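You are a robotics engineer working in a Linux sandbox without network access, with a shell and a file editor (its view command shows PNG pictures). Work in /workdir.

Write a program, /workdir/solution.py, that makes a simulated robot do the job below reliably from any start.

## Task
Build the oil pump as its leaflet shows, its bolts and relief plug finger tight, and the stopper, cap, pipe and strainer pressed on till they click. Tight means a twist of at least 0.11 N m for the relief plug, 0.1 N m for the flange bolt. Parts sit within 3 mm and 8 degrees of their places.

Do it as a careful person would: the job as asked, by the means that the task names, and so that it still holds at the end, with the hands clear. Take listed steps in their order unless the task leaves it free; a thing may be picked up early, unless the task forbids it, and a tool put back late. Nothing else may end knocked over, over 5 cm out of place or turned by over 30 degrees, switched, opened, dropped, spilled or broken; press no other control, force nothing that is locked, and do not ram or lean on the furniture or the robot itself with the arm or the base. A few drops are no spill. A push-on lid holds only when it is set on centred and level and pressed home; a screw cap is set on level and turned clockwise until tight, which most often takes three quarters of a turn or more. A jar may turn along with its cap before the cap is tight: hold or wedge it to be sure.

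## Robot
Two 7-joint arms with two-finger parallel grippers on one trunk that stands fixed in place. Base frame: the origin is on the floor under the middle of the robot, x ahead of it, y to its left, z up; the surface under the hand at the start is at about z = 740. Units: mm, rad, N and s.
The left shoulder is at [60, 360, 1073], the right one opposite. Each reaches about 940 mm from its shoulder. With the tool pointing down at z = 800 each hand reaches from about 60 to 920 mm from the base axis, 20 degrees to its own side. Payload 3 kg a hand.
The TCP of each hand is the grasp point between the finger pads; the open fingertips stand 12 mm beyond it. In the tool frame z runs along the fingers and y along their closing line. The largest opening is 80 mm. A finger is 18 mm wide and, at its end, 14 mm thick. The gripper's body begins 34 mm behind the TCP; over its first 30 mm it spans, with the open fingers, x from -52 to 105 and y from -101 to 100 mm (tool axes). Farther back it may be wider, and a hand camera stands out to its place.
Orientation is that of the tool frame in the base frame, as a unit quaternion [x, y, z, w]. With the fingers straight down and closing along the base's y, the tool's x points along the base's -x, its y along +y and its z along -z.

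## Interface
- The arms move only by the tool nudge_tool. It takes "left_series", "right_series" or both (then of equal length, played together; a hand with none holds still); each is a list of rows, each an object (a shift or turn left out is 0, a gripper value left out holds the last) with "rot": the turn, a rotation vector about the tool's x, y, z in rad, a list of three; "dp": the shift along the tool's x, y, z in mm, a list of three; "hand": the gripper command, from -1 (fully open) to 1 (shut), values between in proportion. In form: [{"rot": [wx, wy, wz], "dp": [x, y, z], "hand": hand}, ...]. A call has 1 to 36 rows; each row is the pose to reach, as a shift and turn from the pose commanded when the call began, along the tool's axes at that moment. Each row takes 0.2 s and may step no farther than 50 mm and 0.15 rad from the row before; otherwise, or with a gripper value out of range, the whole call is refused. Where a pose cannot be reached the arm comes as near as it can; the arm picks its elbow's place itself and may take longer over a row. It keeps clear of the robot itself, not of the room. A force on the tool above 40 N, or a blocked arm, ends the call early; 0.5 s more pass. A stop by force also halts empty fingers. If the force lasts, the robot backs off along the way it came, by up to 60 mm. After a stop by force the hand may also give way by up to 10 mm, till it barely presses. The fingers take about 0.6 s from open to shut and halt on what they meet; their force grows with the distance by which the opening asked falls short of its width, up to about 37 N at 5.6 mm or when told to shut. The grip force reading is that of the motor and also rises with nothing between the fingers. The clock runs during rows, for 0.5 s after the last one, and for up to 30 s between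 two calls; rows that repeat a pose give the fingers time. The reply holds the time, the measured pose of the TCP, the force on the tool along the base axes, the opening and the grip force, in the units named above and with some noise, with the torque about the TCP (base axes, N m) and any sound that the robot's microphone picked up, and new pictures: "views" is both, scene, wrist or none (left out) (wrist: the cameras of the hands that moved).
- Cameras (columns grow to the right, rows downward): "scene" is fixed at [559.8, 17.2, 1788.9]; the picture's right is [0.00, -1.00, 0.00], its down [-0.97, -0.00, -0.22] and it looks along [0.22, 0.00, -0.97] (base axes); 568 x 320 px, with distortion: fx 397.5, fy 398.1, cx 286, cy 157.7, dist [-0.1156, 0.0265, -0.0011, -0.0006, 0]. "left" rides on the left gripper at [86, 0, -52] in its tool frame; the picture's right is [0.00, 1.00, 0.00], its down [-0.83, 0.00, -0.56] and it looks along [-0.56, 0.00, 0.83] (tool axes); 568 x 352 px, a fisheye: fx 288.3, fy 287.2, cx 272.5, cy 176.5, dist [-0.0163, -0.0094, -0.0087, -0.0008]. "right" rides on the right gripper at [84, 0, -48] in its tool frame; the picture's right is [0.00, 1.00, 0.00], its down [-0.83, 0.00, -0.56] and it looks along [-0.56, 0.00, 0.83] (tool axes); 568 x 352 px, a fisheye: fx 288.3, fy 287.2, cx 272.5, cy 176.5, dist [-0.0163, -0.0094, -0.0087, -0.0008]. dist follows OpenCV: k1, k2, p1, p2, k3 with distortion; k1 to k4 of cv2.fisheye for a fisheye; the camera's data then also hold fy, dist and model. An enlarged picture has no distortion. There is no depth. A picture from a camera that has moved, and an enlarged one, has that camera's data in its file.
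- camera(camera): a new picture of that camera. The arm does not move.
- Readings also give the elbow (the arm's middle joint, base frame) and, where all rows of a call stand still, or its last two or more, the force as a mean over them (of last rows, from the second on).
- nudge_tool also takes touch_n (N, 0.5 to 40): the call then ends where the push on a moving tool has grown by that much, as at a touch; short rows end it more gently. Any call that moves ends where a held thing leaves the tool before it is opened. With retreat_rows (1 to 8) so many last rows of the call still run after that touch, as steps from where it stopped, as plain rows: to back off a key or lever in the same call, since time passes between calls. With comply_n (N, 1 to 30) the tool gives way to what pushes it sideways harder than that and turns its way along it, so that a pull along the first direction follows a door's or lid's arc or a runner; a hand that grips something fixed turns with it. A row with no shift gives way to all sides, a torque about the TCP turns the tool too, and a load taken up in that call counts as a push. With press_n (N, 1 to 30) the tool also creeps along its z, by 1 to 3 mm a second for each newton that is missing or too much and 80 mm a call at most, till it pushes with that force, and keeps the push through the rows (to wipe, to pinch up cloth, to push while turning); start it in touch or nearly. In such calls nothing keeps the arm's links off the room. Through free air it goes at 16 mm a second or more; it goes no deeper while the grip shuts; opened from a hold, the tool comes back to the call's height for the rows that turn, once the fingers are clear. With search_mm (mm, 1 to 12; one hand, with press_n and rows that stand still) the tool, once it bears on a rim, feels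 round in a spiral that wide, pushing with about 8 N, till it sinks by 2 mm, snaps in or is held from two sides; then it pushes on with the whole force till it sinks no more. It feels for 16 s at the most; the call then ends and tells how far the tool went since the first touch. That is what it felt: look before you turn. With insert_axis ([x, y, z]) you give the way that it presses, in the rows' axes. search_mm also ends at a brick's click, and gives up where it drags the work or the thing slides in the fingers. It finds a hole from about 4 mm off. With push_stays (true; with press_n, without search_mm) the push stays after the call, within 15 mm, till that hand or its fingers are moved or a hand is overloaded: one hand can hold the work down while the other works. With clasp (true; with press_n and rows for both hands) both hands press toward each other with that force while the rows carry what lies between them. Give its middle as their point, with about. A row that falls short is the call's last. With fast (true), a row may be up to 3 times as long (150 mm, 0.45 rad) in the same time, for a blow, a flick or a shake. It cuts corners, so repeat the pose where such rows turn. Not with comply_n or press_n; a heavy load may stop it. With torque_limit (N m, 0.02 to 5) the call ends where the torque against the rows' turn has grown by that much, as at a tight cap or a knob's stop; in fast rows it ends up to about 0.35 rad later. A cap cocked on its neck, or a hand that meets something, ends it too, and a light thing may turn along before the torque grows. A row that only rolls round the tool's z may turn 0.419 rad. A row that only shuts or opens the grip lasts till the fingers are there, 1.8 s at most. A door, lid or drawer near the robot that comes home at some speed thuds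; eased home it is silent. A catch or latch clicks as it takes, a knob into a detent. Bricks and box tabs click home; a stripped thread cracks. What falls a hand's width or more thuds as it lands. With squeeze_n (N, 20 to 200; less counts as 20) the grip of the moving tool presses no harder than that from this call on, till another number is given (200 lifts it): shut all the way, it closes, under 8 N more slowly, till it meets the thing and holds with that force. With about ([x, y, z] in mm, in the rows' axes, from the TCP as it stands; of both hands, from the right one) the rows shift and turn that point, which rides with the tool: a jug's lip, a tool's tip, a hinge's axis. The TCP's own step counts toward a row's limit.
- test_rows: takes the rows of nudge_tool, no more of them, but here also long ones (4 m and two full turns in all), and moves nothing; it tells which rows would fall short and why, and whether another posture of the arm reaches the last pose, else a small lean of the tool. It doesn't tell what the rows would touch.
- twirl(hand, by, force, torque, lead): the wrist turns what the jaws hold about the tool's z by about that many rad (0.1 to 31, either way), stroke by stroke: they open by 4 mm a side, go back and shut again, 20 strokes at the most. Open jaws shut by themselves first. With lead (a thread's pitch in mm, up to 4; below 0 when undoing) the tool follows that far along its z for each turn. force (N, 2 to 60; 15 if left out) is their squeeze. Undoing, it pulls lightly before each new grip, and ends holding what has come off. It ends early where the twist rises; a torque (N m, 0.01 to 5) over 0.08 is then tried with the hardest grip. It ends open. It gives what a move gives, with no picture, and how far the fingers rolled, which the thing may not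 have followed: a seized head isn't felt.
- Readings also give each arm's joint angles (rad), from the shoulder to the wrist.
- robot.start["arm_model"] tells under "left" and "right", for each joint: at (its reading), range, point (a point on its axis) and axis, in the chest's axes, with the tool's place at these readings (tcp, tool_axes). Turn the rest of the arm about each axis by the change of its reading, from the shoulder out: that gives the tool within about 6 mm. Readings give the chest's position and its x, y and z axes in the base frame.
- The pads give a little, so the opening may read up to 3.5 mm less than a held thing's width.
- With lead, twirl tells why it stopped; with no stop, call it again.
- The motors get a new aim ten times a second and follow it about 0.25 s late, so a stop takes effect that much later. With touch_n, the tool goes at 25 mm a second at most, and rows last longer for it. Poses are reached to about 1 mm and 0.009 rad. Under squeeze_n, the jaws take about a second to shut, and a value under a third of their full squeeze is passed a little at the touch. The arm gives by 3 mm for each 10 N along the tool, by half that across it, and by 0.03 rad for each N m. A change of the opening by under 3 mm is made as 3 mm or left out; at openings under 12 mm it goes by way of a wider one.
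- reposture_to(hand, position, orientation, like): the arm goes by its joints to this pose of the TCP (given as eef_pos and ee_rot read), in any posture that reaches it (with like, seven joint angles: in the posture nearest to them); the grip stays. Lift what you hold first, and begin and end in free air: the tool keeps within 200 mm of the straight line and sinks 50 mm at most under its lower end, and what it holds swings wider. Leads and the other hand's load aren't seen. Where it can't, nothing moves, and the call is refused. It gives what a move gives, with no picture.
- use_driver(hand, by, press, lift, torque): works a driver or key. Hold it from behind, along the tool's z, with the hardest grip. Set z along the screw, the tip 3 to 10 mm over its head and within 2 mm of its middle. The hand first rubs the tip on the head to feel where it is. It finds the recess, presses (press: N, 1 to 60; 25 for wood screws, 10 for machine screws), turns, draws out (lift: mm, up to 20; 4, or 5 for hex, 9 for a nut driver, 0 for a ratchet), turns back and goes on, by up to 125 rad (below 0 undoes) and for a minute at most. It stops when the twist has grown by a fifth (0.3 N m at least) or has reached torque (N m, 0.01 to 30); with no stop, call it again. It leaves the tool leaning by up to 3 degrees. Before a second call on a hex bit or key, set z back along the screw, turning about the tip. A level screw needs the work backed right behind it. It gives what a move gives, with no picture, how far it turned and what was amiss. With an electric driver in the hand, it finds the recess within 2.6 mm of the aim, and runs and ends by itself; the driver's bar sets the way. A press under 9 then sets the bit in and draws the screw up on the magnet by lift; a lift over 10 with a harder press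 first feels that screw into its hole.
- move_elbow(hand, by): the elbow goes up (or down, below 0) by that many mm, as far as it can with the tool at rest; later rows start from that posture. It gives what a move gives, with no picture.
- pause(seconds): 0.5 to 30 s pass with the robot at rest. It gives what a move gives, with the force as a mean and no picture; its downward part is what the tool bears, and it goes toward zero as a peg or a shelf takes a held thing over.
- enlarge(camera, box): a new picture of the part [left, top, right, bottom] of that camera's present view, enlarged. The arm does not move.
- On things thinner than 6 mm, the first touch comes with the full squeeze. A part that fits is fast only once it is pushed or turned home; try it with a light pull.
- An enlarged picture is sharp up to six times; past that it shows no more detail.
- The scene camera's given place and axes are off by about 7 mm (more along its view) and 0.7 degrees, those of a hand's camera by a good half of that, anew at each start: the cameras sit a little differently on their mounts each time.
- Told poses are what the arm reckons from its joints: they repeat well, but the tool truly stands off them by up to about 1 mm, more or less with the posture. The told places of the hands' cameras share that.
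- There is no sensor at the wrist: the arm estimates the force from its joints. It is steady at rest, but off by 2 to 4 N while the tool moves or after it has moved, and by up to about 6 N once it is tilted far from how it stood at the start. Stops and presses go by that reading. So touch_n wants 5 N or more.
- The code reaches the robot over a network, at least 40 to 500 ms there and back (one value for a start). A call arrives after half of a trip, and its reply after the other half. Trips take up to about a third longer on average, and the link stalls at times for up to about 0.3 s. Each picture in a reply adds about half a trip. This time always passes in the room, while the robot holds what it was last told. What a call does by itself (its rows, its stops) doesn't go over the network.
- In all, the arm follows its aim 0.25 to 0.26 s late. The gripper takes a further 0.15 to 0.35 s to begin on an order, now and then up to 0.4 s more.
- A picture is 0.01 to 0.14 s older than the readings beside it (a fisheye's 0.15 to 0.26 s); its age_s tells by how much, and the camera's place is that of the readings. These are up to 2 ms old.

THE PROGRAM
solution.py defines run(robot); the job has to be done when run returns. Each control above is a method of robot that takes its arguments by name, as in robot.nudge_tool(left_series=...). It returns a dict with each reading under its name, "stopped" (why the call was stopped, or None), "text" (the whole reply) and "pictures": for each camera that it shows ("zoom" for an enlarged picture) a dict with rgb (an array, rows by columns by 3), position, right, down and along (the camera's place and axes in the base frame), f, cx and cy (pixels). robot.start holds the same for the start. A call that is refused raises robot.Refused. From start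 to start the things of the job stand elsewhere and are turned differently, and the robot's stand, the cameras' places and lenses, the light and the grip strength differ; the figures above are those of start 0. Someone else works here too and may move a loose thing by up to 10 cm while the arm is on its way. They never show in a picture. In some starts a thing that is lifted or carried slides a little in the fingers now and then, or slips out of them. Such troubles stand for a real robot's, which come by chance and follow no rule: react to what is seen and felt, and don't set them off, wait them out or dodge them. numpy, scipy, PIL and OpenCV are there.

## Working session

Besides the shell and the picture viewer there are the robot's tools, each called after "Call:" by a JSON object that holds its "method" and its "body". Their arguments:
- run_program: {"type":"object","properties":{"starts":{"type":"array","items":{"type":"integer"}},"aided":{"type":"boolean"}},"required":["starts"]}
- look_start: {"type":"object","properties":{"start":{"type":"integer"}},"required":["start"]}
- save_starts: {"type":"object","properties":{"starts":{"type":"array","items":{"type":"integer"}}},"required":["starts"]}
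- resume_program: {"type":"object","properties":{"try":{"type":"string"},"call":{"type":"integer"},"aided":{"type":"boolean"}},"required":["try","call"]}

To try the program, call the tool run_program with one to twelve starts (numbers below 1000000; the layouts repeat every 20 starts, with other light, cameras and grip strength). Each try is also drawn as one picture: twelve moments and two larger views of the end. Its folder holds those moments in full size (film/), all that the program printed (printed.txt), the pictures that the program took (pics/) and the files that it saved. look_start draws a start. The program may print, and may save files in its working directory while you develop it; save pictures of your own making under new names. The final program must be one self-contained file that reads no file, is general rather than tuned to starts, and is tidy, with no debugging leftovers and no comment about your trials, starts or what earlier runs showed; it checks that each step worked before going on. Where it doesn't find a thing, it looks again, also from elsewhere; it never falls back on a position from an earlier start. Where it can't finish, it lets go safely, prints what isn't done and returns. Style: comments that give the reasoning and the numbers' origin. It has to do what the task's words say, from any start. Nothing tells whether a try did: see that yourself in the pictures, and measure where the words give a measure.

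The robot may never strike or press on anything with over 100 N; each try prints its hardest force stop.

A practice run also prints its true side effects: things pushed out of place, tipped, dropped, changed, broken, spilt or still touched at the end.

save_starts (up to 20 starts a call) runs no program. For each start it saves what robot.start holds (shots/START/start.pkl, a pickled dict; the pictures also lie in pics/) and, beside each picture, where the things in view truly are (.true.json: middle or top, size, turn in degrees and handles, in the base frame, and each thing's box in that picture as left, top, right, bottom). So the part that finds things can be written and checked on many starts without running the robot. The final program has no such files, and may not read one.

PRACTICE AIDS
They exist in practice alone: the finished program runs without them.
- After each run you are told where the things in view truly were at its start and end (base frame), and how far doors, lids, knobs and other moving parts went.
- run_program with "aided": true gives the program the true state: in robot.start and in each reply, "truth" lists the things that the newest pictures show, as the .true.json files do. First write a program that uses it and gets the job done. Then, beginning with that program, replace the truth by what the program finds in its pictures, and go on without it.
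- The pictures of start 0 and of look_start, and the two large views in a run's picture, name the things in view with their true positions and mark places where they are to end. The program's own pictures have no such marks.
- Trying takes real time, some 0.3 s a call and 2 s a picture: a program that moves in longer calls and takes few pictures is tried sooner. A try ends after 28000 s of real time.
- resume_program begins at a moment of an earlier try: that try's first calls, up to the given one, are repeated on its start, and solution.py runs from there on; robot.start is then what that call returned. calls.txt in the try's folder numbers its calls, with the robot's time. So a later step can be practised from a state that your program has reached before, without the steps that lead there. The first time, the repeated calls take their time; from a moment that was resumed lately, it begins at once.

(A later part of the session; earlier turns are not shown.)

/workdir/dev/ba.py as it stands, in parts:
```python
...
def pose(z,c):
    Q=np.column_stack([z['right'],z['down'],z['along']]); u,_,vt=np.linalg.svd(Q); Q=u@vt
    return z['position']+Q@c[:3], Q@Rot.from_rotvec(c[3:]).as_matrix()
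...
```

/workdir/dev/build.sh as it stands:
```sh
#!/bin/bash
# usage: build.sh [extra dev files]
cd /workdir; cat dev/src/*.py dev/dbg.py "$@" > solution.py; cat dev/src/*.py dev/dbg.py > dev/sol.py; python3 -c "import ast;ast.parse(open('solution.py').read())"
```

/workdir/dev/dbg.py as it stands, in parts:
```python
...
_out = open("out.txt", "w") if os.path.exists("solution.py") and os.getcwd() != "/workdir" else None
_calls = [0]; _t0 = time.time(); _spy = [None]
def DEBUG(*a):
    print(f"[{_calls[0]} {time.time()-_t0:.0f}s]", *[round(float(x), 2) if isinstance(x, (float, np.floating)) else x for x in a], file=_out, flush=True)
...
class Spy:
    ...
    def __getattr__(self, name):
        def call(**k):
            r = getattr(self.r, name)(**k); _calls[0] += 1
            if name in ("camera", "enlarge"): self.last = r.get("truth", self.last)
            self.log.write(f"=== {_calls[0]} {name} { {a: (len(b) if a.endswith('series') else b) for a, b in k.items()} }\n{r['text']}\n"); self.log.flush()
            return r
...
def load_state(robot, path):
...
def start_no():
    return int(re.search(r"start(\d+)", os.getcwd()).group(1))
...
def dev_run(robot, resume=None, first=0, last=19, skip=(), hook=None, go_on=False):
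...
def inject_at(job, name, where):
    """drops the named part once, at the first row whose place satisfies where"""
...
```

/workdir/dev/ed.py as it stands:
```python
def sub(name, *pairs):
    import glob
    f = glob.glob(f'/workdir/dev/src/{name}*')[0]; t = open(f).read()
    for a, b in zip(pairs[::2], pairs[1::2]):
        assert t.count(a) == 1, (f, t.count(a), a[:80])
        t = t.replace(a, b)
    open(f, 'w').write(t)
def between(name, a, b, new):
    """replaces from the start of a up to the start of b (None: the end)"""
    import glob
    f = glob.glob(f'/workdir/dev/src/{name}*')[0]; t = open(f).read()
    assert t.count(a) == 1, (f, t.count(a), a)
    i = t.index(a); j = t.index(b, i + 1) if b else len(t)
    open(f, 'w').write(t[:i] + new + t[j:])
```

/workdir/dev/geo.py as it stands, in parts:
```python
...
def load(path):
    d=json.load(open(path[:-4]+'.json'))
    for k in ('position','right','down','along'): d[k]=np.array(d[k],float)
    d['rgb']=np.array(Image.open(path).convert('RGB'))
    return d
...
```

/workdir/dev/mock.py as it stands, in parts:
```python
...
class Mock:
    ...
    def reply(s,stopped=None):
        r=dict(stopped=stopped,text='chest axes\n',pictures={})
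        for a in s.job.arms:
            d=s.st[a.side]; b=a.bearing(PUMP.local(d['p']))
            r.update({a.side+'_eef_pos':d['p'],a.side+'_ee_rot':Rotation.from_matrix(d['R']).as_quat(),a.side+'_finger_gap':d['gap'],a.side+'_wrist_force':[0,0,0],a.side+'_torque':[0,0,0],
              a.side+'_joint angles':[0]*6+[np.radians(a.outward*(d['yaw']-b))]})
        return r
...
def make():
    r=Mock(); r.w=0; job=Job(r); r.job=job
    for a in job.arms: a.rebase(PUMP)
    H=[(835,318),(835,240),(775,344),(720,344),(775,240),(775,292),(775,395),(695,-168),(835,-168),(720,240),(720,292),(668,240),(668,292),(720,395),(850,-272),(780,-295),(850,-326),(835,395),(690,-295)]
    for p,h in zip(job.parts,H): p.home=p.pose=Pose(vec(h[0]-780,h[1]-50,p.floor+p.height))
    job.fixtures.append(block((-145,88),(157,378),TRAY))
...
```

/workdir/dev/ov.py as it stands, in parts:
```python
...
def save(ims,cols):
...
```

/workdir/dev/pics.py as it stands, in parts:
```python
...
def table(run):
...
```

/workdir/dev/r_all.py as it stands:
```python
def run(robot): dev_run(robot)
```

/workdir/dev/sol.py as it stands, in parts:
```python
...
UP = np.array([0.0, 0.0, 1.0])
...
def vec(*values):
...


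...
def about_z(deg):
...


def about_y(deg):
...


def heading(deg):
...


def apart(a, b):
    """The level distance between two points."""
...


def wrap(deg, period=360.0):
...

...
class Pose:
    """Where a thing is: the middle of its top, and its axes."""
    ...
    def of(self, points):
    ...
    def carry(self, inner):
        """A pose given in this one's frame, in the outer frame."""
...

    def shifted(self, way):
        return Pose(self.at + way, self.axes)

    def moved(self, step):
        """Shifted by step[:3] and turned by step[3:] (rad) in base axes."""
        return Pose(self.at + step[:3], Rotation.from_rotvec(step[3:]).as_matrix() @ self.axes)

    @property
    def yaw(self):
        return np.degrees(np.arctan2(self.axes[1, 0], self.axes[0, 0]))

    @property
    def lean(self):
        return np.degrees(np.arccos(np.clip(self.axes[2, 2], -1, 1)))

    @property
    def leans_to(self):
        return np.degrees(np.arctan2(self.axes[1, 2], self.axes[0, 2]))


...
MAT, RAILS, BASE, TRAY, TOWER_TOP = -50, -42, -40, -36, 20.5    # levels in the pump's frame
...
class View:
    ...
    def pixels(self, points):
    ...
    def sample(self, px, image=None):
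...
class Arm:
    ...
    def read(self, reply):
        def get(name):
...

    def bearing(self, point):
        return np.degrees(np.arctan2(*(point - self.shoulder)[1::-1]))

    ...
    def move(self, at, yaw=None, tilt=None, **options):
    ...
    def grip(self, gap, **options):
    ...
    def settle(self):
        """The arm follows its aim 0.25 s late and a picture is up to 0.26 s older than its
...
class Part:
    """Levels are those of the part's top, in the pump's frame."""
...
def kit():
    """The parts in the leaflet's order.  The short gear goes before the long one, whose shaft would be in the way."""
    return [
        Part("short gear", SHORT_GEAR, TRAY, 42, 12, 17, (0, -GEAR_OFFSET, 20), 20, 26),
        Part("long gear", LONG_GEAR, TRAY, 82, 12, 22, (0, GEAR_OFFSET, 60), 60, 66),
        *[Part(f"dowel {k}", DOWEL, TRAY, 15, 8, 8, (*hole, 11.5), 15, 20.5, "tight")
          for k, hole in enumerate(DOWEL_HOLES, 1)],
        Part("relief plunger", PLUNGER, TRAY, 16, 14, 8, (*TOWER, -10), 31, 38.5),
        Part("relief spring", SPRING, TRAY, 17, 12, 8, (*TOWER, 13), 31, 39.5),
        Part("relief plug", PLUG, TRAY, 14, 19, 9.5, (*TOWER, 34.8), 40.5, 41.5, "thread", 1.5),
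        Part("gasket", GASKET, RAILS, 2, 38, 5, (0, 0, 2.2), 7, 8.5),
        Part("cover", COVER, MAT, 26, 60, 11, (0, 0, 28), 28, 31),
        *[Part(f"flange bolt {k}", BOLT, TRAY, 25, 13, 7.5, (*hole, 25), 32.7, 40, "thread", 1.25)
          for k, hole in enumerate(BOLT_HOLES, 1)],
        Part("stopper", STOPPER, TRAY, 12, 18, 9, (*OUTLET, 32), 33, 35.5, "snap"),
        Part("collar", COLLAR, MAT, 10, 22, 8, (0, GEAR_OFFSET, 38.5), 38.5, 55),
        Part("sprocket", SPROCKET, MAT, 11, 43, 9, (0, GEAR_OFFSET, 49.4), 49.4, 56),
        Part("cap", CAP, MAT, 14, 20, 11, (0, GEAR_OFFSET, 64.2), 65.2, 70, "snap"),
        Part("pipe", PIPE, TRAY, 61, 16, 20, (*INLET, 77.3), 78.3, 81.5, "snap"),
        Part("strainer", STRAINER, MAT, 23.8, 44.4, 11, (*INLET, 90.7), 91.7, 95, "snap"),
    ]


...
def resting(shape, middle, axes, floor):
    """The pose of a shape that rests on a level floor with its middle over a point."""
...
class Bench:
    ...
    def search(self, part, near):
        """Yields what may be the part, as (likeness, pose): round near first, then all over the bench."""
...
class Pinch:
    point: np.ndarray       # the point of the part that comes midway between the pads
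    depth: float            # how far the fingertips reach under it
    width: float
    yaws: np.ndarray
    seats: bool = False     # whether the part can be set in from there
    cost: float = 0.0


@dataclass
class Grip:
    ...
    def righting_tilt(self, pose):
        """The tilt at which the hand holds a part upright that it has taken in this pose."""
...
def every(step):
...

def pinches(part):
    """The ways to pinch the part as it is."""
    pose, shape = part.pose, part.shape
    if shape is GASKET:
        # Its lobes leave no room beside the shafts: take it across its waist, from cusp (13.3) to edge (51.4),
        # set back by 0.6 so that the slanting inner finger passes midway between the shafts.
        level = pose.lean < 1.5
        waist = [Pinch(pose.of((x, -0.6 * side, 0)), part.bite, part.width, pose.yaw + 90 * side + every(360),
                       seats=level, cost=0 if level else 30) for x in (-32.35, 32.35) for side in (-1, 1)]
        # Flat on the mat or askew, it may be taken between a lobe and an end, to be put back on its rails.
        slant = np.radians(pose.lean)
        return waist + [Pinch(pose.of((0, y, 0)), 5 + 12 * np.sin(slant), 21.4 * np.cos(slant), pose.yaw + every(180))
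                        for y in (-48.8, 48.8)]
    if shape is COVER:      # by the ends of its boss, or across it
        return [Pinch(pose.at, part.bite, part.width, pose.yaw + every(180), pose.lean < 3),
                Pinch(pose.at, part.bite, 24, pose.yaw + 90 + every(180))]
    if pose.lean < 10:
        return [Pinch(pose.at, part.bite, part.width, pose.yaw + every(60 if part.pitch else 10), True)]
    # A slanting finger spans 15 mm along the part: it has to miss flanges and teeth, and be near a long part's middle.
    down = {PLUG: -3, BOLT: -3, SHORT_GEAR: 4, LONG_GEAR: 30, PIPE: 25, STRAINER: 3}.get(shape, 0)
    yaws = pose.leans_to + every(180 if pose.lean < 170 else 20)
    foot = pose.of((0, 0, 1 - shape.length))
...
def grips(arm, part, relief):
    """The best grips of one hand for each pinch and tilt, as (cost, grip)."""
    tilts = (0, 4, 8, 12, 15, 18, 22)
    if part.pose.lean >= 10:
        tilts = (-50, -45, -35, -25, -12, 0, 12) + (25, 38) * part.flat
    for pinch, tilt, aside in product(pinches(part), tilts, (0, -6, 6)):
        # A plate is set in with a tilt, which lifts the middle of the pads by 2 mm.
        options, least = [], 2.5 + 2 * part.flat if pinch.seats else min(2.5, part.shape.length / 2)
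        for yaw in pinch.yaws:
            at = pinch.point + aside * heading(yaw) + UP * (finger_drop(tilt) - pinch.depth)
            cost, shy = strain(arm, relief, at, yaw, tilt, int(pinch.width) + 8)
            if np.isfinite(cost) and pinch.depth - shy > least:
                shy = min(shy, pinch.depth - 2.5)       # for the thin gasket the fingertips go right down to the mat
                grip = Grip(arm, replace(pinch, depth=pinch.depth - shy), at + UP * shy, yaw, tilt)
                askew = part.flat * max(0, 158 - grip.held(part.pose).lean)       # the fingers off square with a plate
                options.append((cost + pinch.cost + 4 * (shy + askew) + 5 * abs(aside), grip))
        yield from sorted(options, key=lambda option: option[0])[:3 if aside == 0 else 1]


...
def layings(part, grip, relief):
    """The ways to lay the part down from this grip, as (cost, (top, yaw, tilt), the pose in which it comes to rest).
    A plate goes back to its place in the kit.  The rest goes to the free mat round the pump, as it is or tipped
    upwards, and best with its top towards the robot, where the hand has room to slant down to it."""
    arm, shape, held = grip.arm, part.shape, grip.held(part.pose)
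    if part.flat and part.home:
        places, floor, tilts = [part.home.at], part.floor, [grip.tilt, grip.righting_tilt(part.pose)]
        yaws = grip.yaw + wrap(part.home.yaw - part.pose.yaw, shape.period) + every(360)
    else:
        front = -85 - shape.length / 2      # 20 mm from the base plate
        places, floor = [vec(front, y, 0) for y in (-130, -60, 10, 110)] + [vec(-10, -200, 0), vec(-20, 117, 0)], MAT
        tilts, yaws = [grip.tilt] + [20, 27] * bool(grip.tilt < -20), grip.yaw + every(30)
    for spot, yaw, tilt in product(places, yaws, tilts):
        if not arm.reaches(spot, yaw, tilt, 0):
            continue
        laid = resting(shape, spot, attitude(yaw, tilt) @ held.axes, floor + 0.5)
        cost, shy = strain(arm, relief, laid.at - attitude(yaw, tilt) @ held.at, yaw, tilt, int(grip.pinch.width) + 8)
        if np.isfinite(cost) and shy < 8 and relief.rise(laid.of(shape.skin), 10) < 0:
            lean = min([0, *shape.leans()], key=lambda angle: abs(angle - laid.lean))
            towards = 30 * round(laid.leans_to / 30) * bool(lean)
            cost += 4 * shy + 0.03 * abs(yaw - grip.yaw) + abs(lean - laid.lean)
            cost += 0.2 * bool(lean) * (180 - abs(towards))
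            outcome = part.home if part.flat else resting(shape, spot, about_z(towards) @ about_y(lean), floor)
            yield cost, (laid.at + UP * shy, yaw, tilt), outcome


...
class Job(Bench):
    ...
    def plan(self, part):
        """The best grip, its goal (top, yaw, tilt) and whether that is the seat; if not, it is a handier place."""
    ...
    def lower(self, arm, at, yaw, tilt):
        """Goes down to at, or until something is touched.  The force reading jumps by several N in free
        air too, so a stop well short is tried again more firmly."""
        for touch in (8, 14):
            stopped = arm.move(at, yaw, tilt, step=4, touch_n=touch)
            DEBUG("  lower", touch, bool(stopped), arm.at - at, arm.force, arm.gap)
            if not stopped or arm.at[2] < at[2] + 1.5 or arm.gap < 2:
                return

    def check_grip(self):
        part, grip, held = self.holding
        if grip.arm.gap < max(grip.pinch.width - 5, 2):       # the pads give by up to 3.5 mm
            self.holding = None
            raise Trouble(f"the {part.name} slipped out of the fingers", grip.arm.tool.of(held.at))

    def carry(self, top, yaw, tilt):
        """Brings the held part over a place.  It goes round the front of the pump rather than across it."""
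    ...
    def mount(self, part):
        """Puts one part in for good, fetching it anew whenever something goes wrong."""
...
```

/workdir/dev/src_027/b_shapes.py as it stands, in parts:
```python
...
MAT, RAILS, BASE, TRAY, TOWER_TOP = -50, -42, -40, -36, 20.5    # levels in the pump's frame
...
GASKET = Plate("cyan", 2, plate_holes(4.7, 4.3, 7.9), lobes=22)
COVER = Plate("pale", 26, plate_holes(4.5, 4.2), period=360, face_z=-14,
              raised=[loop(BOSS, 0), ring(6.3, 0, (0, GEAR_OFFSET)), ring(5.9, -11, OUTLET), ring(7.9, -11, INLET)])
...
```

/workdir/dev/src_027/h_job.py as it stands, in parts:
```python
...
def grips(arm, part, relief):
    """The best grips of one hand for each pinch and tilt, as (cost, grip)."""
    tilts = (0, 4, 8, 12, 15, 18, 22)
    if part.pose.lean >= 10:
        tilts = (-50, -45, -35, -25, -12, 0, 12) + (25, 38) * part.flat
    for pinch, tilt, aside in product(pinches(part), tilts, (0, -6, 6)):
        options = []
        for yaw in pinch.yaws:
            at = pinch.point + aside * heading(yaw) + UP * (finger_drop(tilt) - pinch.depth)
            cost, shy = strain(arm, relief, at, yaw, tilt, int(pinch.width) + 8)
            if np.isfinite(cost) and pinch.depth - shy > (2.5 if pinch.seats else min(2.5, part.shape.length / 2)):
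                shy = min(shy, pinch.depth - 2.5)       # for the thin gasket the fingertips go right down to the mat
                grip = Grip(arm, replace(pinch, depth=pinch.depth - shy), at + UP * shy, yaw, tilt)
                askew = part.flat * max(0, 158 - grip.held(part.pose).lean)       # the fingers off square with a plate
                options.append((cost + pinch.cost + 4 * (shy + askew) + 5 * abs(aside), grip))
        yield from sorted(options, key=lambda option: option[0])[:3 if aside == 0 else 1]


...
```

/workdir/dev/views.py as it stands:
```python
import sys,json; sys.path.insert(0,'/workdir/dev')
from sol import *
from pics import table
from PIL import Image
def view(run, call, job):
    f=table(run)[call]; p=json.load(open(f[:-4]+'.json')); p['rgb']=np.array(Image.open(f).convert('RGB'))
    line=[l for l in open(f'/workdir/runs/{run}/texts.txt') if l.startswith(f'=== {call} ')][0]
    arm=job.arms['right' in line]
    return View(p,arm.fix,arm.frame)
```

```bash
cd /workdir; cat > /tmp/t4.py <<'E'
import glob,re
import numpy as np
n=0
for f in sorted(glob.glob('runs/02[0-9]_start*/out.txt')):
    name=None;z0=None;inj=False
    for l in open(f):
        m=re.match(r'\[\d+ \d+s\] (.*) plan',l)
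        if m: name=m.group(1); inj=False
        if 'SLIDE' in l: inj=True
        t=re.search(r'T\[(.*?)\] (\d+)',l)
        if t and ' both ' in l: z0=np.array(t.group(1).split(),float); t0=int(t.group(2))
        if t and 'in hand' in l and not inj and t0<2:
            v=np.array(t.group(1).split(),float); n+=1
            if abs(v[2]-z0[2])>1.5 or int(t.group(2))>2: print(f[5:17],name,(v-z0).round(1),l[l.index('in hand'):].strip())
print(n)
E
python3 /tmp/t4.py; python3 dev/tx.py 029_start90 127 135 | cut -c1-250; python3 - <<'E'
import json,glob
f=glob.glob('/workdir/shots/0/pics/*scene*true.json')[0]; d=json.load(open(f))
for t in (d['things'] if isinstance(d,dict) else d):
    if any(w in t['name'] for w in('mat','base','tray','body','leaf')): print(t)
E
```

```text
020_start45/ gasket [-0.6 -0.4  4.1] in hand 0.2 0.12 37.1 T[-0.1 -0.2  3.9] 5 -90.0
021_start52/ gasket [-0.1  0.1  3.7] in hand 0.2 0.16 37.0 T[-0.2  0.5  2.8] 5 -90.0
021_start53/ gasket [ 0.8 -0.2  1.8] in hand 0.34 1.53 37.3 T[ 1.4 -0.9  2. ] 2 -90.0
021_start53/ gasket [ 0.   0.8 -1.7] in hand 0.32 -0.54 37.3 T[ 0.5  0.4 -1.3] 2 -90.0
021_start53/ cover [0.3 0.1 1.3] in hand 0.23 -0.49 59.6 T[ 0.9 -1.2  1.5] 4 -89.0
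021_start53/ cover [0.6 0.6 1.8] in hand 0.38 1.84 59.6 T[ 1.2 -0.7  2. ] 0 -90.0
021_start53/ cover [1.1 0.  1.4] in hand 0.16 -0.64 59.3 T[ 2.1 -0.9  1.5] 8 -90.0
021_start53/ cover [1.3 0.1 1.1] in hand 0.16 -0.32 59.3 T[ 1.4 -1.2  1.4] 6 -90.0
021_start53/ cover [ 1.1 -0.3  0.5] in hand 0.15 -1.24 59.6 T[ 1.7 -1.5  0.6] 7 -90.0
021_start53/ cover [0.  0.2 0.8] in hand 0.28 0.1 59.6 T[ 1.  -0.6  0.9] 3 -90.0
021_start53/ cover [ 0.5 -0.3  1.2] in hand 0.15 -0.44 59.3 T[ 1.5 -1.1  1.3] 7 -90.0
021_start53/ cover [-0.1  0.6 -4.2] in hand 0.27 -5.34 59.3 T[ 0.6 -0.5 -4. ] 4 -89.0
021_start53/ cover [ 0.   0.2 -2.9] in hand 0.19 -4.81 59.3 T[ 0.7 -0.9 -2.7] 6 -90.0
021_start53/ cover [ 0.6 -0.3  0.4] in hand 0.25 0.63 59.3 T[ 1.8 -1.2  0.4] 3 -90.0
021_start53/ cover [ 0.7 -0.2  0.9] in hand 0.16 -0.71 59.6 T[ 1.9 -1.1  0.9] 7 -90.0
021_start53/ cover [0.9 0.5 1.4] in hand 0.16 -0.09 59.3 T[ 1.7 -0.8  1.6] 6 -89.0
021_start53/ sprocket [0.1 0.6 1.6] in hand 0.52 0.64 43.5 T[ 1.  -0.8  0.7] 2 -89.0
021_start53/ sprocket [-0.6  0.7  0. ] in hand 0.24 -1.78 43.5 T[-0.1  0.5 -0.2] 12 -151.0
021_start54/ flange bolt 3 [ 1.9 -0.6 -0.2] in hand 0.61 0.83 12.0 T[ 2.6 -0.3 -0.4] 4 -90.0
021_start56/ gasket [-0.2  0.6  3.4] in hand 0.2 0.32 37.1 T[-0.1  0.9  3.9] 5 -89.0
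022_start60/ flange bolt 1 [ 0.6 -0.6 -1.6] in hand 0.51 -1.3 12.2 T[ 1.  -0.5 -2.7] 1 -110.0
022_start62/ cover [ 0.2 -0.6 -7. ] in hand 0.41 -6.54 59.3 T[-0.  -0.7 -7.3] 1 -90.0
022_start68/ gasket [0.1 0.  2.1] in hand 0.33 1.23 37.2 T[0.  2.1 2.8] 3 -90.0
023_start73/ relief plug [-0.3 -0.4 -1.7] in hand 0.67 -1.91 18.2 T[-0.8  0.1 -2. ] 3 -90.0
023_start73/ gasket [-0.1 -0.9 -2.3] in hand 0.31 -4.41 37.1 T[ 0.7 -0.9 -1.4] 2 -90.0
027_start118 relief plug [-0.3 -0.8 -2.1] in hand 0.76 -1.28 18.2 T[-0.6 -0.6 -2. ] 0 -90.0
027_start118 cover [ 0.5 -0.8 -0.6] in hand 0.3 -0.48 59.3 T[-0.1 -1.   0.1] 3 113.0
029_start84/ cover [-1.   0.4 -0.1] in hand 0.15 -0.24 59.6 T[-0.7  0.1 -0.6] 8 -90.0
029_start85/ cover [-2.1  0.5  1. ] in hand 0.11 -1.39 59.4 T[-2.5  0.8  1.2] 20 -90.0
029_start85/ cover [-2.7 -0.2  1.6] in hand 0.17 -11.67 59.4 T[-2.6 -0.3  1.8] 18 -88.0
029_start85/ cover [-3.1  0.1  1.7] in hand 0.06 -10.2 59.4 T[-3.6  0.   2.1] 34 -84.0
029_start85/ cover [-4.3 -1.5  1.5] in hand 0.17 0.95 59.4 T[-4.7 -0.8  1.7] 30 -84.0
029_start85/ cover [-4.  -0.9  1.7] in hand 0.13 -5.79 59.4 T[-3.8 -0.3  2.1] 24 -84.0
029_start85/ cover [-1.9  0.   0.6] in hand 0.15 -10.83 59.4 T[-1.7  0.2  1. ] 19 -84.0
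029_start85/ cover [-1.1  0.3  1.3] in hand 0.16 0.93 59.4 T[-0.5  0.1  1.7] 7 -76.0
029_start85/ cover [-1.3  0.3  1.2] in hand 0.1 -0.14 59.4 T[-1.2  0.5  1.4] 11 -76.0
029_start85/ cover [-2.6 -0.6  2.1] in hand 0.14 0.42 59.4 T[-2.5 -0.4  2.3] 18 -79.0
029_start87/ cover [-1.1  0.4  0.9] in hand 0.14 0.62 59.4 T[-0.3  0.9  1.8] 8 -90.0
029_start87/ cover [-1.7 -0.7  0.7] in hand 0.13 0.68 59.4 T[-0.9  0.4  1.6] 9 -87.0
029_start87/ cover [-1.4  0.6  0.1] in hand 0.14 0.38 59.4 T[-0.6  1.2  1.1] 7 -87.0
029_start87/ cover [-0.7  0.5  1.1] in hand 0.1 0.22 59.4 T[-0.7  1.   1.9] 10 -87.0
029_start87/ cover [-1.3  0.3  1.4] in hand 0.15 -0.35 59.4 T[-0.9  0.6  2.2] 6 -85.0
029_start87/ cover [-1.8 -0.3  1.3] in hand 0.15 -0.91 59.4 T[-0.9  0.7  2.1] 7 -85.0
029_start87/ cover [-0.6 -0.1  1. ] in hand 0.14 0.61 59.4 T[-0.1  0.7  1.9] 3 -85.0
029_start87/ cover [-2.3 -0.2  1.2] in hand 0.11 -2.89 59.4 T[-1.4  0.7  2.2] 11 -86.0
029_start87/ cover [-1.3 -0.1  0.8] in hand 0.2 0.09 59.4 T[-0.4  0.7  1.6] 3 -86.0
029_start87/ cover [-1.   0.1  0.8] in hand 0.1 0.03 59.4 T[-0.7  0.5  1.7] 8 -86.0
029_start87/ cover [-1.9 -0.4  0.5] in hand 0.19 0.16 59.4 T[-1.3  0.7  1.4] 7 -86.0
029_start87/ cover [-1.3  0.4  0.2] in hand 0.14 -8.24 59.4 T[-0.9  0.6  1.1] 9 -87.0
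029_start90/ gasket [ 0.6 -0.2 -3.3] in hand 0.31 -3.51 37.0 T[ 1.  -0.6 -3.3] 3 -90.0
029_start92/ cover [-1.8 -0.3  3.4] in hand 0.17 0.97 59.4 T[-2.2 -0.4  2.9] 23 -94.0
029_start92/ cover [ 0.  -0.6 -6. ] in hand 0.41 -5.93 59.2 T[ 0.1 -0.5 -6.5] 0 -93.0
029_start92/ cover [-3.4 -0.2  2.2] in hand 0.13 -2.88 59.4 T[-3.3 -0.1  1.7] 22 -93.0
029_start92/ cover [-4.  -0.2  2.2] in hand 0.06 -9.53 59.4 T[-4.1  0.   1.5] 37 -93.0
029_start92/ cover [-0.9  0.  -0.2] in hand 0.2 -0.1 59.4 T[-1.2  0.1  0.1] 5 -93.0
029_start92/ cover [-4.7  0.9  1.4] in hand 0.13 -5.86 59.4 T[-4.7  0.1  1.5] 35 -93.0
583
127  right: 2, squeeze_n: 20 219.2 [662.6, -168.1, 770.0]  F [-3.1, -0.2, 2.1] T [-0.05, -0.4, -0.19] gap 37.0 
128  right: 3 220.5 [662.6, -168.6, 790.1]  F [-1.9, 0.1, 2.0] T [-0.07, -0.11, -0.15] gap 37.0 
129  right: 16 224.5 [747.7, 50.2, 880.5]  F [-2.9, 0.7, 1.2] T [-0.26, -0.12, -0.17] gap 37.0 
130  right: 1 225.4 [747.7, 50.1, 880.4]  F [-2.8, 0.7, 1.4] T [-0.27, -0.12, -0.17] gap 37.0 
133  right: 17, touch_n: 8 229.4 [746.9, 50.5, 849.4]  F [-4.2, 3.6, 0.1] T [-0.37, -0.28, -0.26] gap 31.3 stopped in row 9 (right hand): the held thing left the tool; the commanded pose is now the measured one
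134  right: 9, touch_n: 14 231.9 [747.4, 50.5, 817.2]  F [-2.4, 2.5, 5.3] T [-0.38, -0.1, -0.14] gap 0.0 
135  right: 2 233.2 [747.4, 49.8, 884.8]  F [-3.7, 1.2, 1.0] T [-0.18, -0.22, -0.26] gap 0.0 
```

```bash
cd /workdir; cat > /tmp/t5.py <<'E'
import sys; sys.path.insert(0,'/workdir/dev')
from views import *
run='029_start82'; job=load_state(None,f'runs/{run}/state_0.pkl'); T=table(run)
c=[k for k,f in T.items() if ('left' in f or 'right' in f)]; print(c)
v=view(run,c[-1],job)
x,y=np.meshgrid(np.arange(200,-300,-0.6),np.arange(300,-400,-0.6),indexing='ij')
im=v.sample(v.pixels(np.stack([x,y,0*x+MAT],-1))).astype(np.uint8).copy()
for X in (-200,-150,-100,0,100): r=int((200-X)/0.6); im[r,::3]=(255,0,255); cv2.putText(im,str(X),(2,r-3),0,0.5,(255,0,255))
Image.fromarray(im).save('m0.png')
E
python3 /tmp/t5.py
```

```text
[5, 25, 47, 53, 67, 164]
```

View /workdir/m0.png

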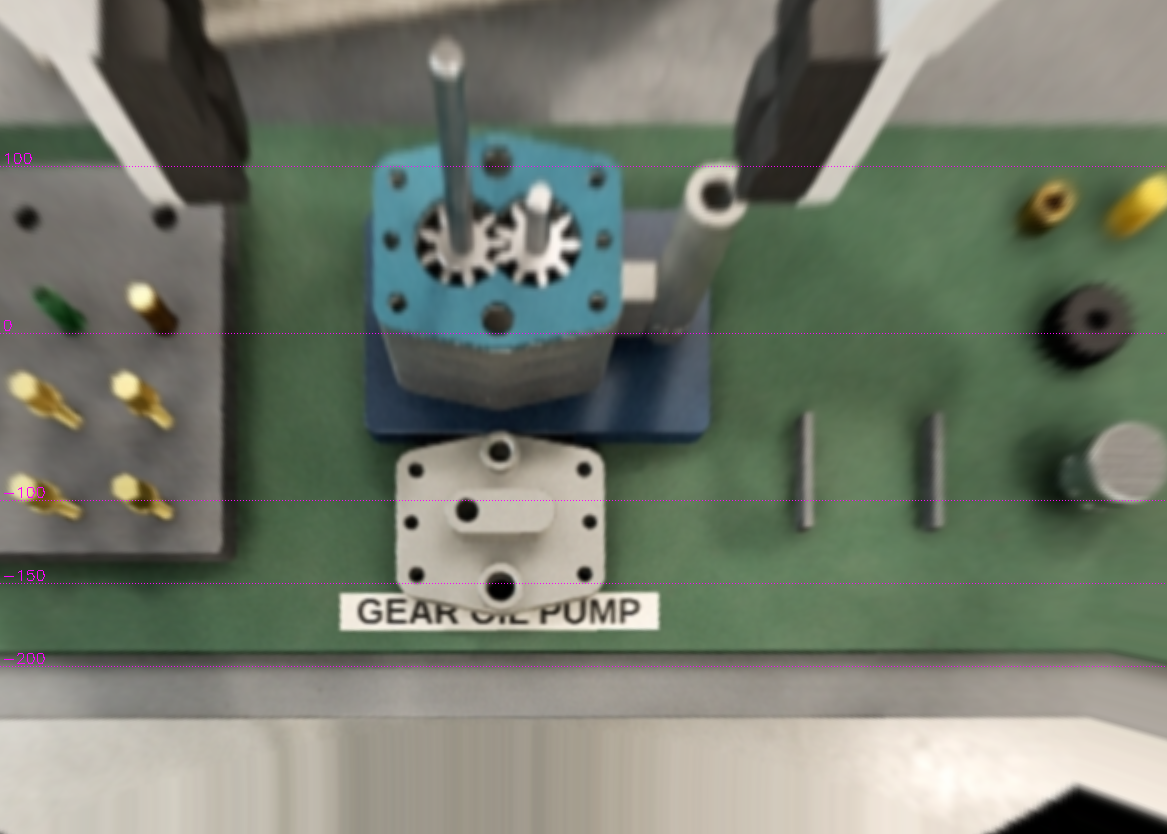

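```bash
cd /workdir/dev; cat > /tmp/e5.py <<'E'
import sys; sys.path.insert(0,'/workdir/dev')
from ed import *
sub('f_kit','''Part("gasket", GASKET, RAILS, 2, 38, 5, (0, 0, 2.2), 7, 8.5)''','''Part("gasket", GASKET, RAILS, 2, 38, 7, (0, 0, 2.2), 9, 10.5)''',
'''Part("cover", COVER, MAT, 26, 60, 11,''','''Part("cover", COVER, MAT, 26, 60, 12,''')
sub('h_job',
'''            if not stopped or arm.at[2] < at[2] + 1.5 or arm.gap < 2:
''','''            if not stopped or arm.at[2] < at[2] + 1.5 or arm.lost_hold:
''',
'''        part, grip, held = self.holding
        if grip.arm.gap < max(''','''        part, grip, held = self.holding
        if grip.arm.lost_hold:
            grip.arm.settle()       # the fingers are still closing
        if grip.arm.gap < max(''',
'''    A plate goes back to its place in the kit.  The rest goes to the free mat round the pump, as it is or tipped
    upwards, and best with its top towards the robot, where the hand has room to slant down to it."""
''','''    A plate goes back to its place in the kit, the cover also in front of the pump.  The rest goes to the free mat,
    as it is or tipped upwards, and best with its top towards the robot, where the hand can slant down to it."""
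''',
'''        places, floor, tilts = [part.home.at], part.floor, [grip.tilt, grip.righting_tilt(part.pose)]
''','''        places, floor = [part.home.at] + [vec(-132, 0, part.home.at[2])] * (shape is COVER), part.floor
        tilts = [grip.tilt, grip.righting_tilt(part.pose)]
''',
'''            cost += 0.2 * bool(lean) * (180 - abs(towards))
            outcome = part.home if part.flat else resting(shape, spot, about_z(towards) @ about_y(lean), floor)
            yield cost, (laid.at + UP * shy, yaw, tilt), outcome
''','''            cost += 0.2 * (apart(spot, grip.at) if part.flat else bool(lean) * (180 - abs(towards)))
            axes = part.home.axes if part.flat else about_z(towards) @ about_y(lean)
            yield cost, (laid.at + UP * shy, yaw, tilt), resting(shape, spot, axes, floor)
''',
'''        level = pose.lean < 1.5
        waist = [Pinch(pose.of((x, -0.6 * side, 0)), part.bite, part.width, pose.yaw + 90 * side + every(360),
                       seats=level, cost=0 if level else 30) for x in (-32.35, 32.35) for side in (-1, 1)]
''','''        waist = [Pinch(pose.of((x, -0.6 * side, 0)), part.bite, part.width, pose.yaw + 90 * side + every(360),
                       seats, cost=0 if seats else 30)
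                 for x, side, seats in product((-32.35, 32.35), (-1, 1), {pose.lean < 1.5, False})]
''')
sub('d_arm','''    def bearing(self, point):''','''    @property
    def lost_hold(self):
        return "left the tool" in self.reply.get("text", "")

    def bearing(self, point):''')
E
python3 /tmp/e5.py; cd ..; dev/build.sh dev/r_all.py;  python3 dev/mock.py 2>&1 | grep -A1 'gasket\|cover' | cut -c1-200; grep -n -A45 "^class Plate" dev/src/b_shapes.py; grep -n -A12 "def leans" dev/src/b_shapes.py | head -30; cat > /tmp/t6.py <<'E'
import sys; sys.path.insert(0,'/workdir/dev')
from mock import *
import time
sol.DEBUG=lambda *a:None
r,job=make()
for p in job.parts[:7]: job.mount(p)
def show(p,pose):
    p.pose=pose; job.tried=[]; t=time.time()
    try:
        g,goal,s=job.plan(p); print(p.name,pose.at,round(pose.lean),'->',g.arm.side,round(g.yaw),g.tilt,round(g.pinch.depth,1),round(g.pinch.width),s,goal[0],round(goal[1]),round(goal[2]),round(time.time()-t,1))
    except Trouble as e: print(pose.at,e)
g=job.parts[7]
for at in [(-85,-218,-40),(-87,-220,-40.5),(-66,-184,-39.8),(-130,-60,-48),(6,1,13.5),(6.8,1.2,2.2)]: show(g,Pose(vec(*at)))
show(g,Pose(vec(6,1,12),about_y(12))); show(g,Pose(vec(-6,1,12),about_y(-12)))
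g.pose=g.home; job.mount(g); c=job.parts[8]
for at,lean in [((-117,0,-24),0),((-106,1,-18),6),((-106,-3,-0.7),31),((-80.6,3.8,8.1),56),((-87,-7,4.6),43),((-132,0,-24),0)]: show(c,Pose(vec(*at),about_y(-lean)))
show(c,Pose(vec(0,-3,75),about_z(-90)@about_y(8)@about_z(90)))
E
python3 /tmp/t6.py
```

```text
gasket plan 0 right 90.0 12 [0.  0.  6.6] 7.0 38 True [0. 0. 9.] 90.0 12.0
   -> 121 209 []
cover plan 0 right 0.0 15 [0.  0.  1.9] 12.0 60 True [ 0.  0. 28.] 0.0 15.0
   -> 134 233 []
108:class Plate:
109-    """The body's top, the gasket or the cover: one outline, different holes."""
110-    radius, two_way, lying_spin = 66, True, 0
111-    _quarter = [(33, 59.5), (38, 57), (41.4, 51.5), (51.4, 4)]
112-    _half = _quarter + [(x, -y) for x, y in _quarter[::-1]]
113-    outline = _half + [(-x, y) for x, y in _half[::-1]]
114-
115-    def __init__(self, colour, length, holes, period=180, face_z=0.0, hole_drop=0.0, lobes=0.0, raised=()):
116-        self.colour, self.length, self.period = colour, length, period
117-        edges = [loop(self.outline, face_z, 3), *raised] + [ring(r, face_z - hole_drop, c) for c, r in holes]
118-        for y in (-GEAR_OFFSET, GEAR_OFFSET) if lobes else ():
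119-            lobe = ring(lobes, face_z, (0, y))
120-            edges.append(lobe[lobe[:, 1] * y > 0])
121-        self.fixed = np.vstack(edges)
122-        self.core = np.array([(x, y, face_z) for x in (-35, -28, 28, 35) for y in (-36, -28, -20, 20, 28, 36)], float)
123-        underside = [loop(share * np.array(self.outline), -length, 8)[:, :3] for share in (1, 0.75, 0.5, 0.25)]
124-        self.skin = np.vstack([self.fixed[:, :3], *underside])
125-
126-    def leans(self):
127-        return []
128-
129-    def edges(self, eye):
130-        return self.fixed
131-
132-
133-# The pump's frame: origin in the middle of the body's top, y from the relief
134-# tower towards the long gear, x towards the outlet.
135-GEAR_OFFSET = 18
136-BOLT_HOLES = [(-30, 48), (30, -48), (30, 48), (-30, -48)]     # crosswise, as a flange is tightened
137-DOWEL_HOLES = [(0, -51), (0, 51)]
138-OUTLET, INLET, TOWER = (38, 0), (-38, 0), (0, -96)
139-TABLE_Z = 740                                                 # given with the job
140-MAT, RAILS, BASE, TRAY, TOWER_TOP = -50, -42, -40, -36, 20.5    # levels in the pump's frame
141-
142-
143-def plate_holes(bolt, dowel, port=None):
144-    return ([(c, bolt) for c in BOLT_HOLES] + [(c, dowel) for c in DOWEL_HOLES]
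145-            + [(c, port) for c in (OUTLET, INLET) if port])
146-
147-
148-GEAR_TEETH = toothed(9, [(12.8, 1.9), (17.8, 2.45), (21.8, 0.95)])
149-BOSS = [(12 * np.cos(a), 12 * np.sin(a) + np.sign(np.sin(a)) * GEAR_OFFSET)
150-        for a in np.radians(np.r_[0.1:180:22.47, 180.1:360:22.47])]
151-BODY = Plate("pale", 40, plate_holes(4.2, 4.1, 7.95), hole_drop=0.5, lobes=22.7)
152-TOWER_SHAPE = Turned([(13.4, 0), (14, -0.6), (14, -14)], "pale", bore=(8.4, 7.2))
153-GASKET = Plate("cyan", 2, plate_holes(4.7, 4.3, 7.9), lobes=22)
73:    def leans(self):
74-        """The other angles at which it can rest on a flat: sides of its hull that are under its weight."""
75-        points = np.vstack([self.corners, self.corners * (-1, 1)])
76-        hull, found = ConvexHull(points), [] if self.two_way or self.length > 40 else [180]
77-        for ends, (nx, nz, _) in zip(hull.simplices, hull.equations):
78-            along = (points[ends] - (0, self.balance)) @ (-nz, nx)
79-            if nx > 0.1 and np.ptp(along) > 6 and along.min() < 4 and along.max() > -4:
80-                found.append(np.degrees(np.arctan2(nx, -nz)))
81-        return found
82-
83-    def holds(self, p):
84-        """Whether points lie more than 0.15 mm inside the material."""
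85-        r, z = np.hypot(p[..., 0], p[..., 1]) + 0.15, p[..., 2]
--
126:    def leans(self):
127-        return []
128-
129-    def edges(self, eye):
130-        return self.fixed
131-
132-
133-# The pump's frame: origin in the middle of the body's top, y from the relief
134-# tower towards the long gear, x towards the outlet.
135-GEAR_OFFSET = 18
136-BOLT_HOLES = [(-30, 48), (30, -48), (30, 48), (-30, -48)]     # crosswise, as a flange is tightened
137-DOWEL_HOLES = [(0, -51), (0, 51)]
138-OUTLET, INLET, TOWER = (38, 0), (-38, 0), (0, -96)
gasket [ -85. -218.  -40.] 0 -> right 90 12 7.0 38 True [0. 0. 9.] 90 12 0.2
gasket [ -87.  -220.   -40.5] 0 -> right 90 12 7.0 38 True [0. 0. 9.] 90 12 0.2
gasket [ -66.  -184.   -39.8] 0 -> right 0 0 2.5 21 False [ -85.  -218.   -39.5] 0 0 0.3
gasket [-130.  -60.  -48.] 0 -> right 0 0 2.5 21 False [ -85.  -218.   -39.5] 0 0 0.4
gasket [ 6.   1.  13.5] 0 -> right 90 8 2.5 38 False [ -85.  -218.   -39.5] 90 8 0.3
[6.8 1.2 2.2] the gasket lies where no hand can take it
[ 6.  1. 12.] the gasket lies where no hand can take it
[-6.  1. 12.] the gasket lies where no hand can take it
cover [-117.    0.  -24.] 0 -> left 0 4 12.0 60 True [ 0.  0. 28.] 0 4 0.1
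cover [-106.    1.  -18.] 6 -> left 0 4 12.0 60 False [-132.     0.   -23.5] 0 -2 0.2
cover [-106.    -3.    -0.7] 31 -> left 0 25 12.0 60 False [-132.     0.   -23.5] 0 -6 0.2
cover [-80.6   3.8   8.1] 56 -> left 0 38 12.0 60 False [-132.     0.   -23.5] 0 -18 0.2
cover [-87.   -7.    4.6] 43 -> left 0 38 12.0 60 False [-132.     0.   -23.5] 0 -5 0.2
cover [-132.    0.  -24.] 0 -> left 0 4 12.0 60 True [ 0.  0. 28.] 0 4 0.1
cover [ 0. -3. 75.] 8 -> left 0 4 12.0 60 False [-132.    -1.8  -15.5] 0 4 0.2
```

```bash
cd /workdir/dev; cat > /tmp/e6.py <<'E'
import sys; sys.path.insert(0,'/workdir/dev')
from ed import *
sub('h_job',
'''        waist = [Pinch(pose.of((x, -0.6 * side, 0)), part.bite, part.width, pose.yaw + 90 * side + every(360),
''','''        line = pose
        if apart(pose.at, part.seat) < 18:      # it has fallen over the shafts, so these set the fingers' line
            line = Pose(pose.at * (1, 0, 1), about_z(-wrap(pose.yaw, 180)) @ pose.axes)
        waist = [Pinch(line.of((x, -0.6 * side, 0)), part.bite, part.width, line.yaw + 90 * side + every(360),
''')
E
python3 /tmp/e6.py; cd ..; dev/build.sh dev/r_all.py; cat > /tmp/t7.py <<'E'
exec(open('/tmp/t6.py').read().split("g=job.parts[7]")[0])
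g=job.parts[7]
for at,lean,to,yaw in [((2,3,13.5),0,0,3),((0,-4,13.5),0,0,-4),((6,1,13),13,0,0),((6,5,13),13,0,4),((-6,1,13),13,180,0),((-8,-5,12.5),13,180,-5),((2,1,7.7),5.5,90,3),((2,1,7.7),5.5,-90,3),((12,8,11),13,0,8),((3,14,7.7),5.5,90,3)]:
    show(g,Pose(vec(*at),about_z(to)@about_y(lean)@about_z(yaw-to)))
E
python3 /tmp/t7.py
```

```text
gasket [ 2.   3.  13.5] 0 -> right 90 8 7.0 38 False [ -85.  -218.   -39.5] 87 8 0.3
gasket [ 0.  -4.  13.5] 0 -> right 90 12 7.0 38 False [ -85.  -218.   -39.5] 94 12 0.3
gasket [ 6.  1. 13.] 13 -> right 90 12 7.0 38 False [ -84.8 -218.   -28. ] 90 12 0.3
gasket [ 6.  5. 13.] 13 -> right 90 12 7.0 38 False [ -84.8 -218.   -28. ] 86 12 0.3
gasket [-6.  1. 13.] 13 -> right 90 12 4.2 38 False [ -85.2 -218.   -28. ] 90 12 0.3
gasket [-8.  -5.  12.5] 13 -> right -5 25 7.7 21 False [ -85.  -218.   -34.8] 0 12 0.3
gasket [2.  1.  7.7] 5 -> right 90 8 7.0 38 False [ -85.  -217.9  -33.7] 87 8 0.2
gasket [2.  1.  7.7] 5 -> right 90 8 6.7 38 False [ -85.  -218.   -39.5] 87 2 0.2
gasket [12.  8. 11.] 13 -> right 90 12 7.0 38 False [ -84.8 -218.   -28. ] 82 12 0.3
gasket [ 3.  14.   7.7] 5 -> right 90 12 6.4 38 False [ -85.  -217.9  -33.7] 87 12 0.2
```

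```bash
cd /workdir/dev; cat > /tmp/e7.py <<'E'
import sys; sys.path.insert(0,'/workdir/dev')
from ed import *
sub('h_job','''    cost: float = 0.0

''','''    cost: float = 0.0
    least: float = 2.5      # the depth with which it just holds

''',
'''        # A plate is set in with a tilt, which lifts the middle of the pads by 2 mm.
        options, least = [], 2.5 + 2 * part.flat if pinch.seats else min(2.5, part.shape.length / 2)
''','''        options = []
''','pinch.depth - shy > least:','pinch.depth - shy > pinch.least:')
between('h_job','def pinches(part):','    if shape is COVER:      # by','''def gasket_pinches(part):
    """The gasket's lobes leave no room beside the shafts, so it is taken across its waist, from cusp (13.3) to
    edge (51.4), set back by 0.6 so that the slanting inner finger passes midway between the shafts."""
    pose = line = part.pose
    if apart(pose.at, part.seat) < 18:      # it has fallen over the shafts, so these set the fingers' line
        line = Pose(pose.at * (1, 0, 1), about_z(-wrap(pose.yaw, 180)) @ pose.axes)
    fall = 19 * abs(pose.axes[2, 0])        # from the middle of the waist to its lower end
    # It is set in with a tilt, which lifts the middle of the pads by 2 mm.
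    ways = [Pinch(line.of((x, -0.6 * side, 0)), part.bite + fall, part.width, line.yaw + 90 * side + every(360),
                  seats, cost=0 if seats else 30, least=4.5 if seats else 3.5 + fall)
            for x, side, seats in product((-32.35, 32.35), (-1, 1), {pose.lean < 1.5, False})]
    # Flat on the mat or askew, it may be taken between a lobe and an end, to be put back on its rails.
    slant = np.radians(pose.lean)
    return ways + [Pinch(pose.of((0, y, 0)), 5 + 12 * np.sin(slant), 21.4 * np.cos(slant), pose.yaw + every(180),
                         least=1) for y in (-48.8, 48.8)]


def pinches(part):
    """The ways to pinch the part as it is."""
    pose, shape = part.pose, part.shape
    if shape is GASKET:
        return gasket_pinches(part)
''')
E
python3 /tmp/e7.py; cd ..; dev/build.sh dev/r_all.py; python3 /tmp/t7.py; python3 /tmp/t6.py | head -4
python3 - <<'E'
t=open('/workdir/dev/dbg.py').read()
t=t.replace('''            r = getattr(self.r, name)(**k); _calls[0] += 1
''','''            if _calls[0] > _limit[0] and name == "camera":
                _limit[0] = 1e9; raise RuntimeError("dev limit")
            r = getattr(self.r, name)(**k); _calls[0] += 1
''').replace('_spy = [None]','_spy = [None]; _limit = [1e9]')
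open('/workdir/dev/dbg.py','w').write(t)
E
cat > dev/r_30.py <<'E'
def run(robot):
    n = start_no(); rng = np.random.default_rng(n); _limit[0] = 560
    x = [-95, -72, -50, -28, -5][n % 5]
    def hook(job):
        Job.tighten = lambda self, part: None
        inject_at(job, "cover", lambda p: p[1] > -25 and p[0] > x)
        set_in = Job.set_in; todo = [1]
        def my_set_in(self, top, yaw, tilt):
            part, grip, held = self.holding; arm = grip.arm
            if part.shape is GASKET and todo:
                todo.clear(); off = rng.uniform(2, 9) * heading(n * 137.5); turn = rng.uniform(-4, 4)
                self.carry(top + off, yaw + turn, tilt)
                DEBUG("INJECT gasket", off, turn)
                arm.grip(50); arm.move(arm.at + 20 * UP); arm.grip(0); self.check_grip()
            return set_in(self, top, yaw, tilt)
        Job.set_in = my_set_in
    dev_run(robot, skip=[4, 5], last=9, hook=hook)
E
dev/build.sh dev/r_30.py
```

```text
gasket [ 2.   3.  13.5] 0 -> right 90 8 7.0 38 False [ -85.  -218.   -39.5] 87 8 0.3
gasket [ 0.  -4.  13.5] 0 -> right 90 12 7.0 38 False [ -85.  -218.   -39.5] 94 12 0.3
gasket [ 6.  1. 13.] 13 -> right 90 12 11.3 38 False [ -84.8 -218.   -28. ] 90 12 0.3
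gasket [ 6.  5. 13.] 13 -> right 90 12 11.3 38 False [ -84.8 -218.   -28. ] 86 12 0.3
[-6.  1. 13.] the gasket lies where no hand can take it
gasket [-8.  -5.  12.5] 13 -> right -5 12 2.5 21 False [ -85.  -218.   -38.3] 0 -1 0.3
gasket [2.  1.  7.7] 5 -> right 90 8 7.1 38 False [ -85.  -217.9  -33.7] 87 8 0.3
gasket [2.  1.  7.7] 5 -> right 90 8 6.7 38 False [ -85.  -218.   -39.5] 87 2 0.2
gasket [12.  8. 11.] 13 -> right 90 12 9.5 38 False [ -84.8 -218.   -28. ] 82 12 0.3
gasket [ 3.  14.   7.7] 5 -> right 90 12 6.4 38 False [ -85.  -217.9  -33.7] 87 12 0.2
gasket [ -85. -218.  -40.] 0 -> right 90 12 7.0 38 True [0. 0. 9.] 90 12 0.2
gasket [ -87.  -220.   -40.5] 0 -> right 90 12 7.0 38 True [0. 0. 9.] 90 12 0.2
gasket [ -66.  -184.   -39.8] 0 -> right 0 0 2.5 21 False [ -85.  -218.   -39.5] 0 0 0.3
gasket [-130.  -60.  -48.] 0 -> right 0 0 2.5 21 False [ -85.  -218.   -39.5] 0 0 0.4
```

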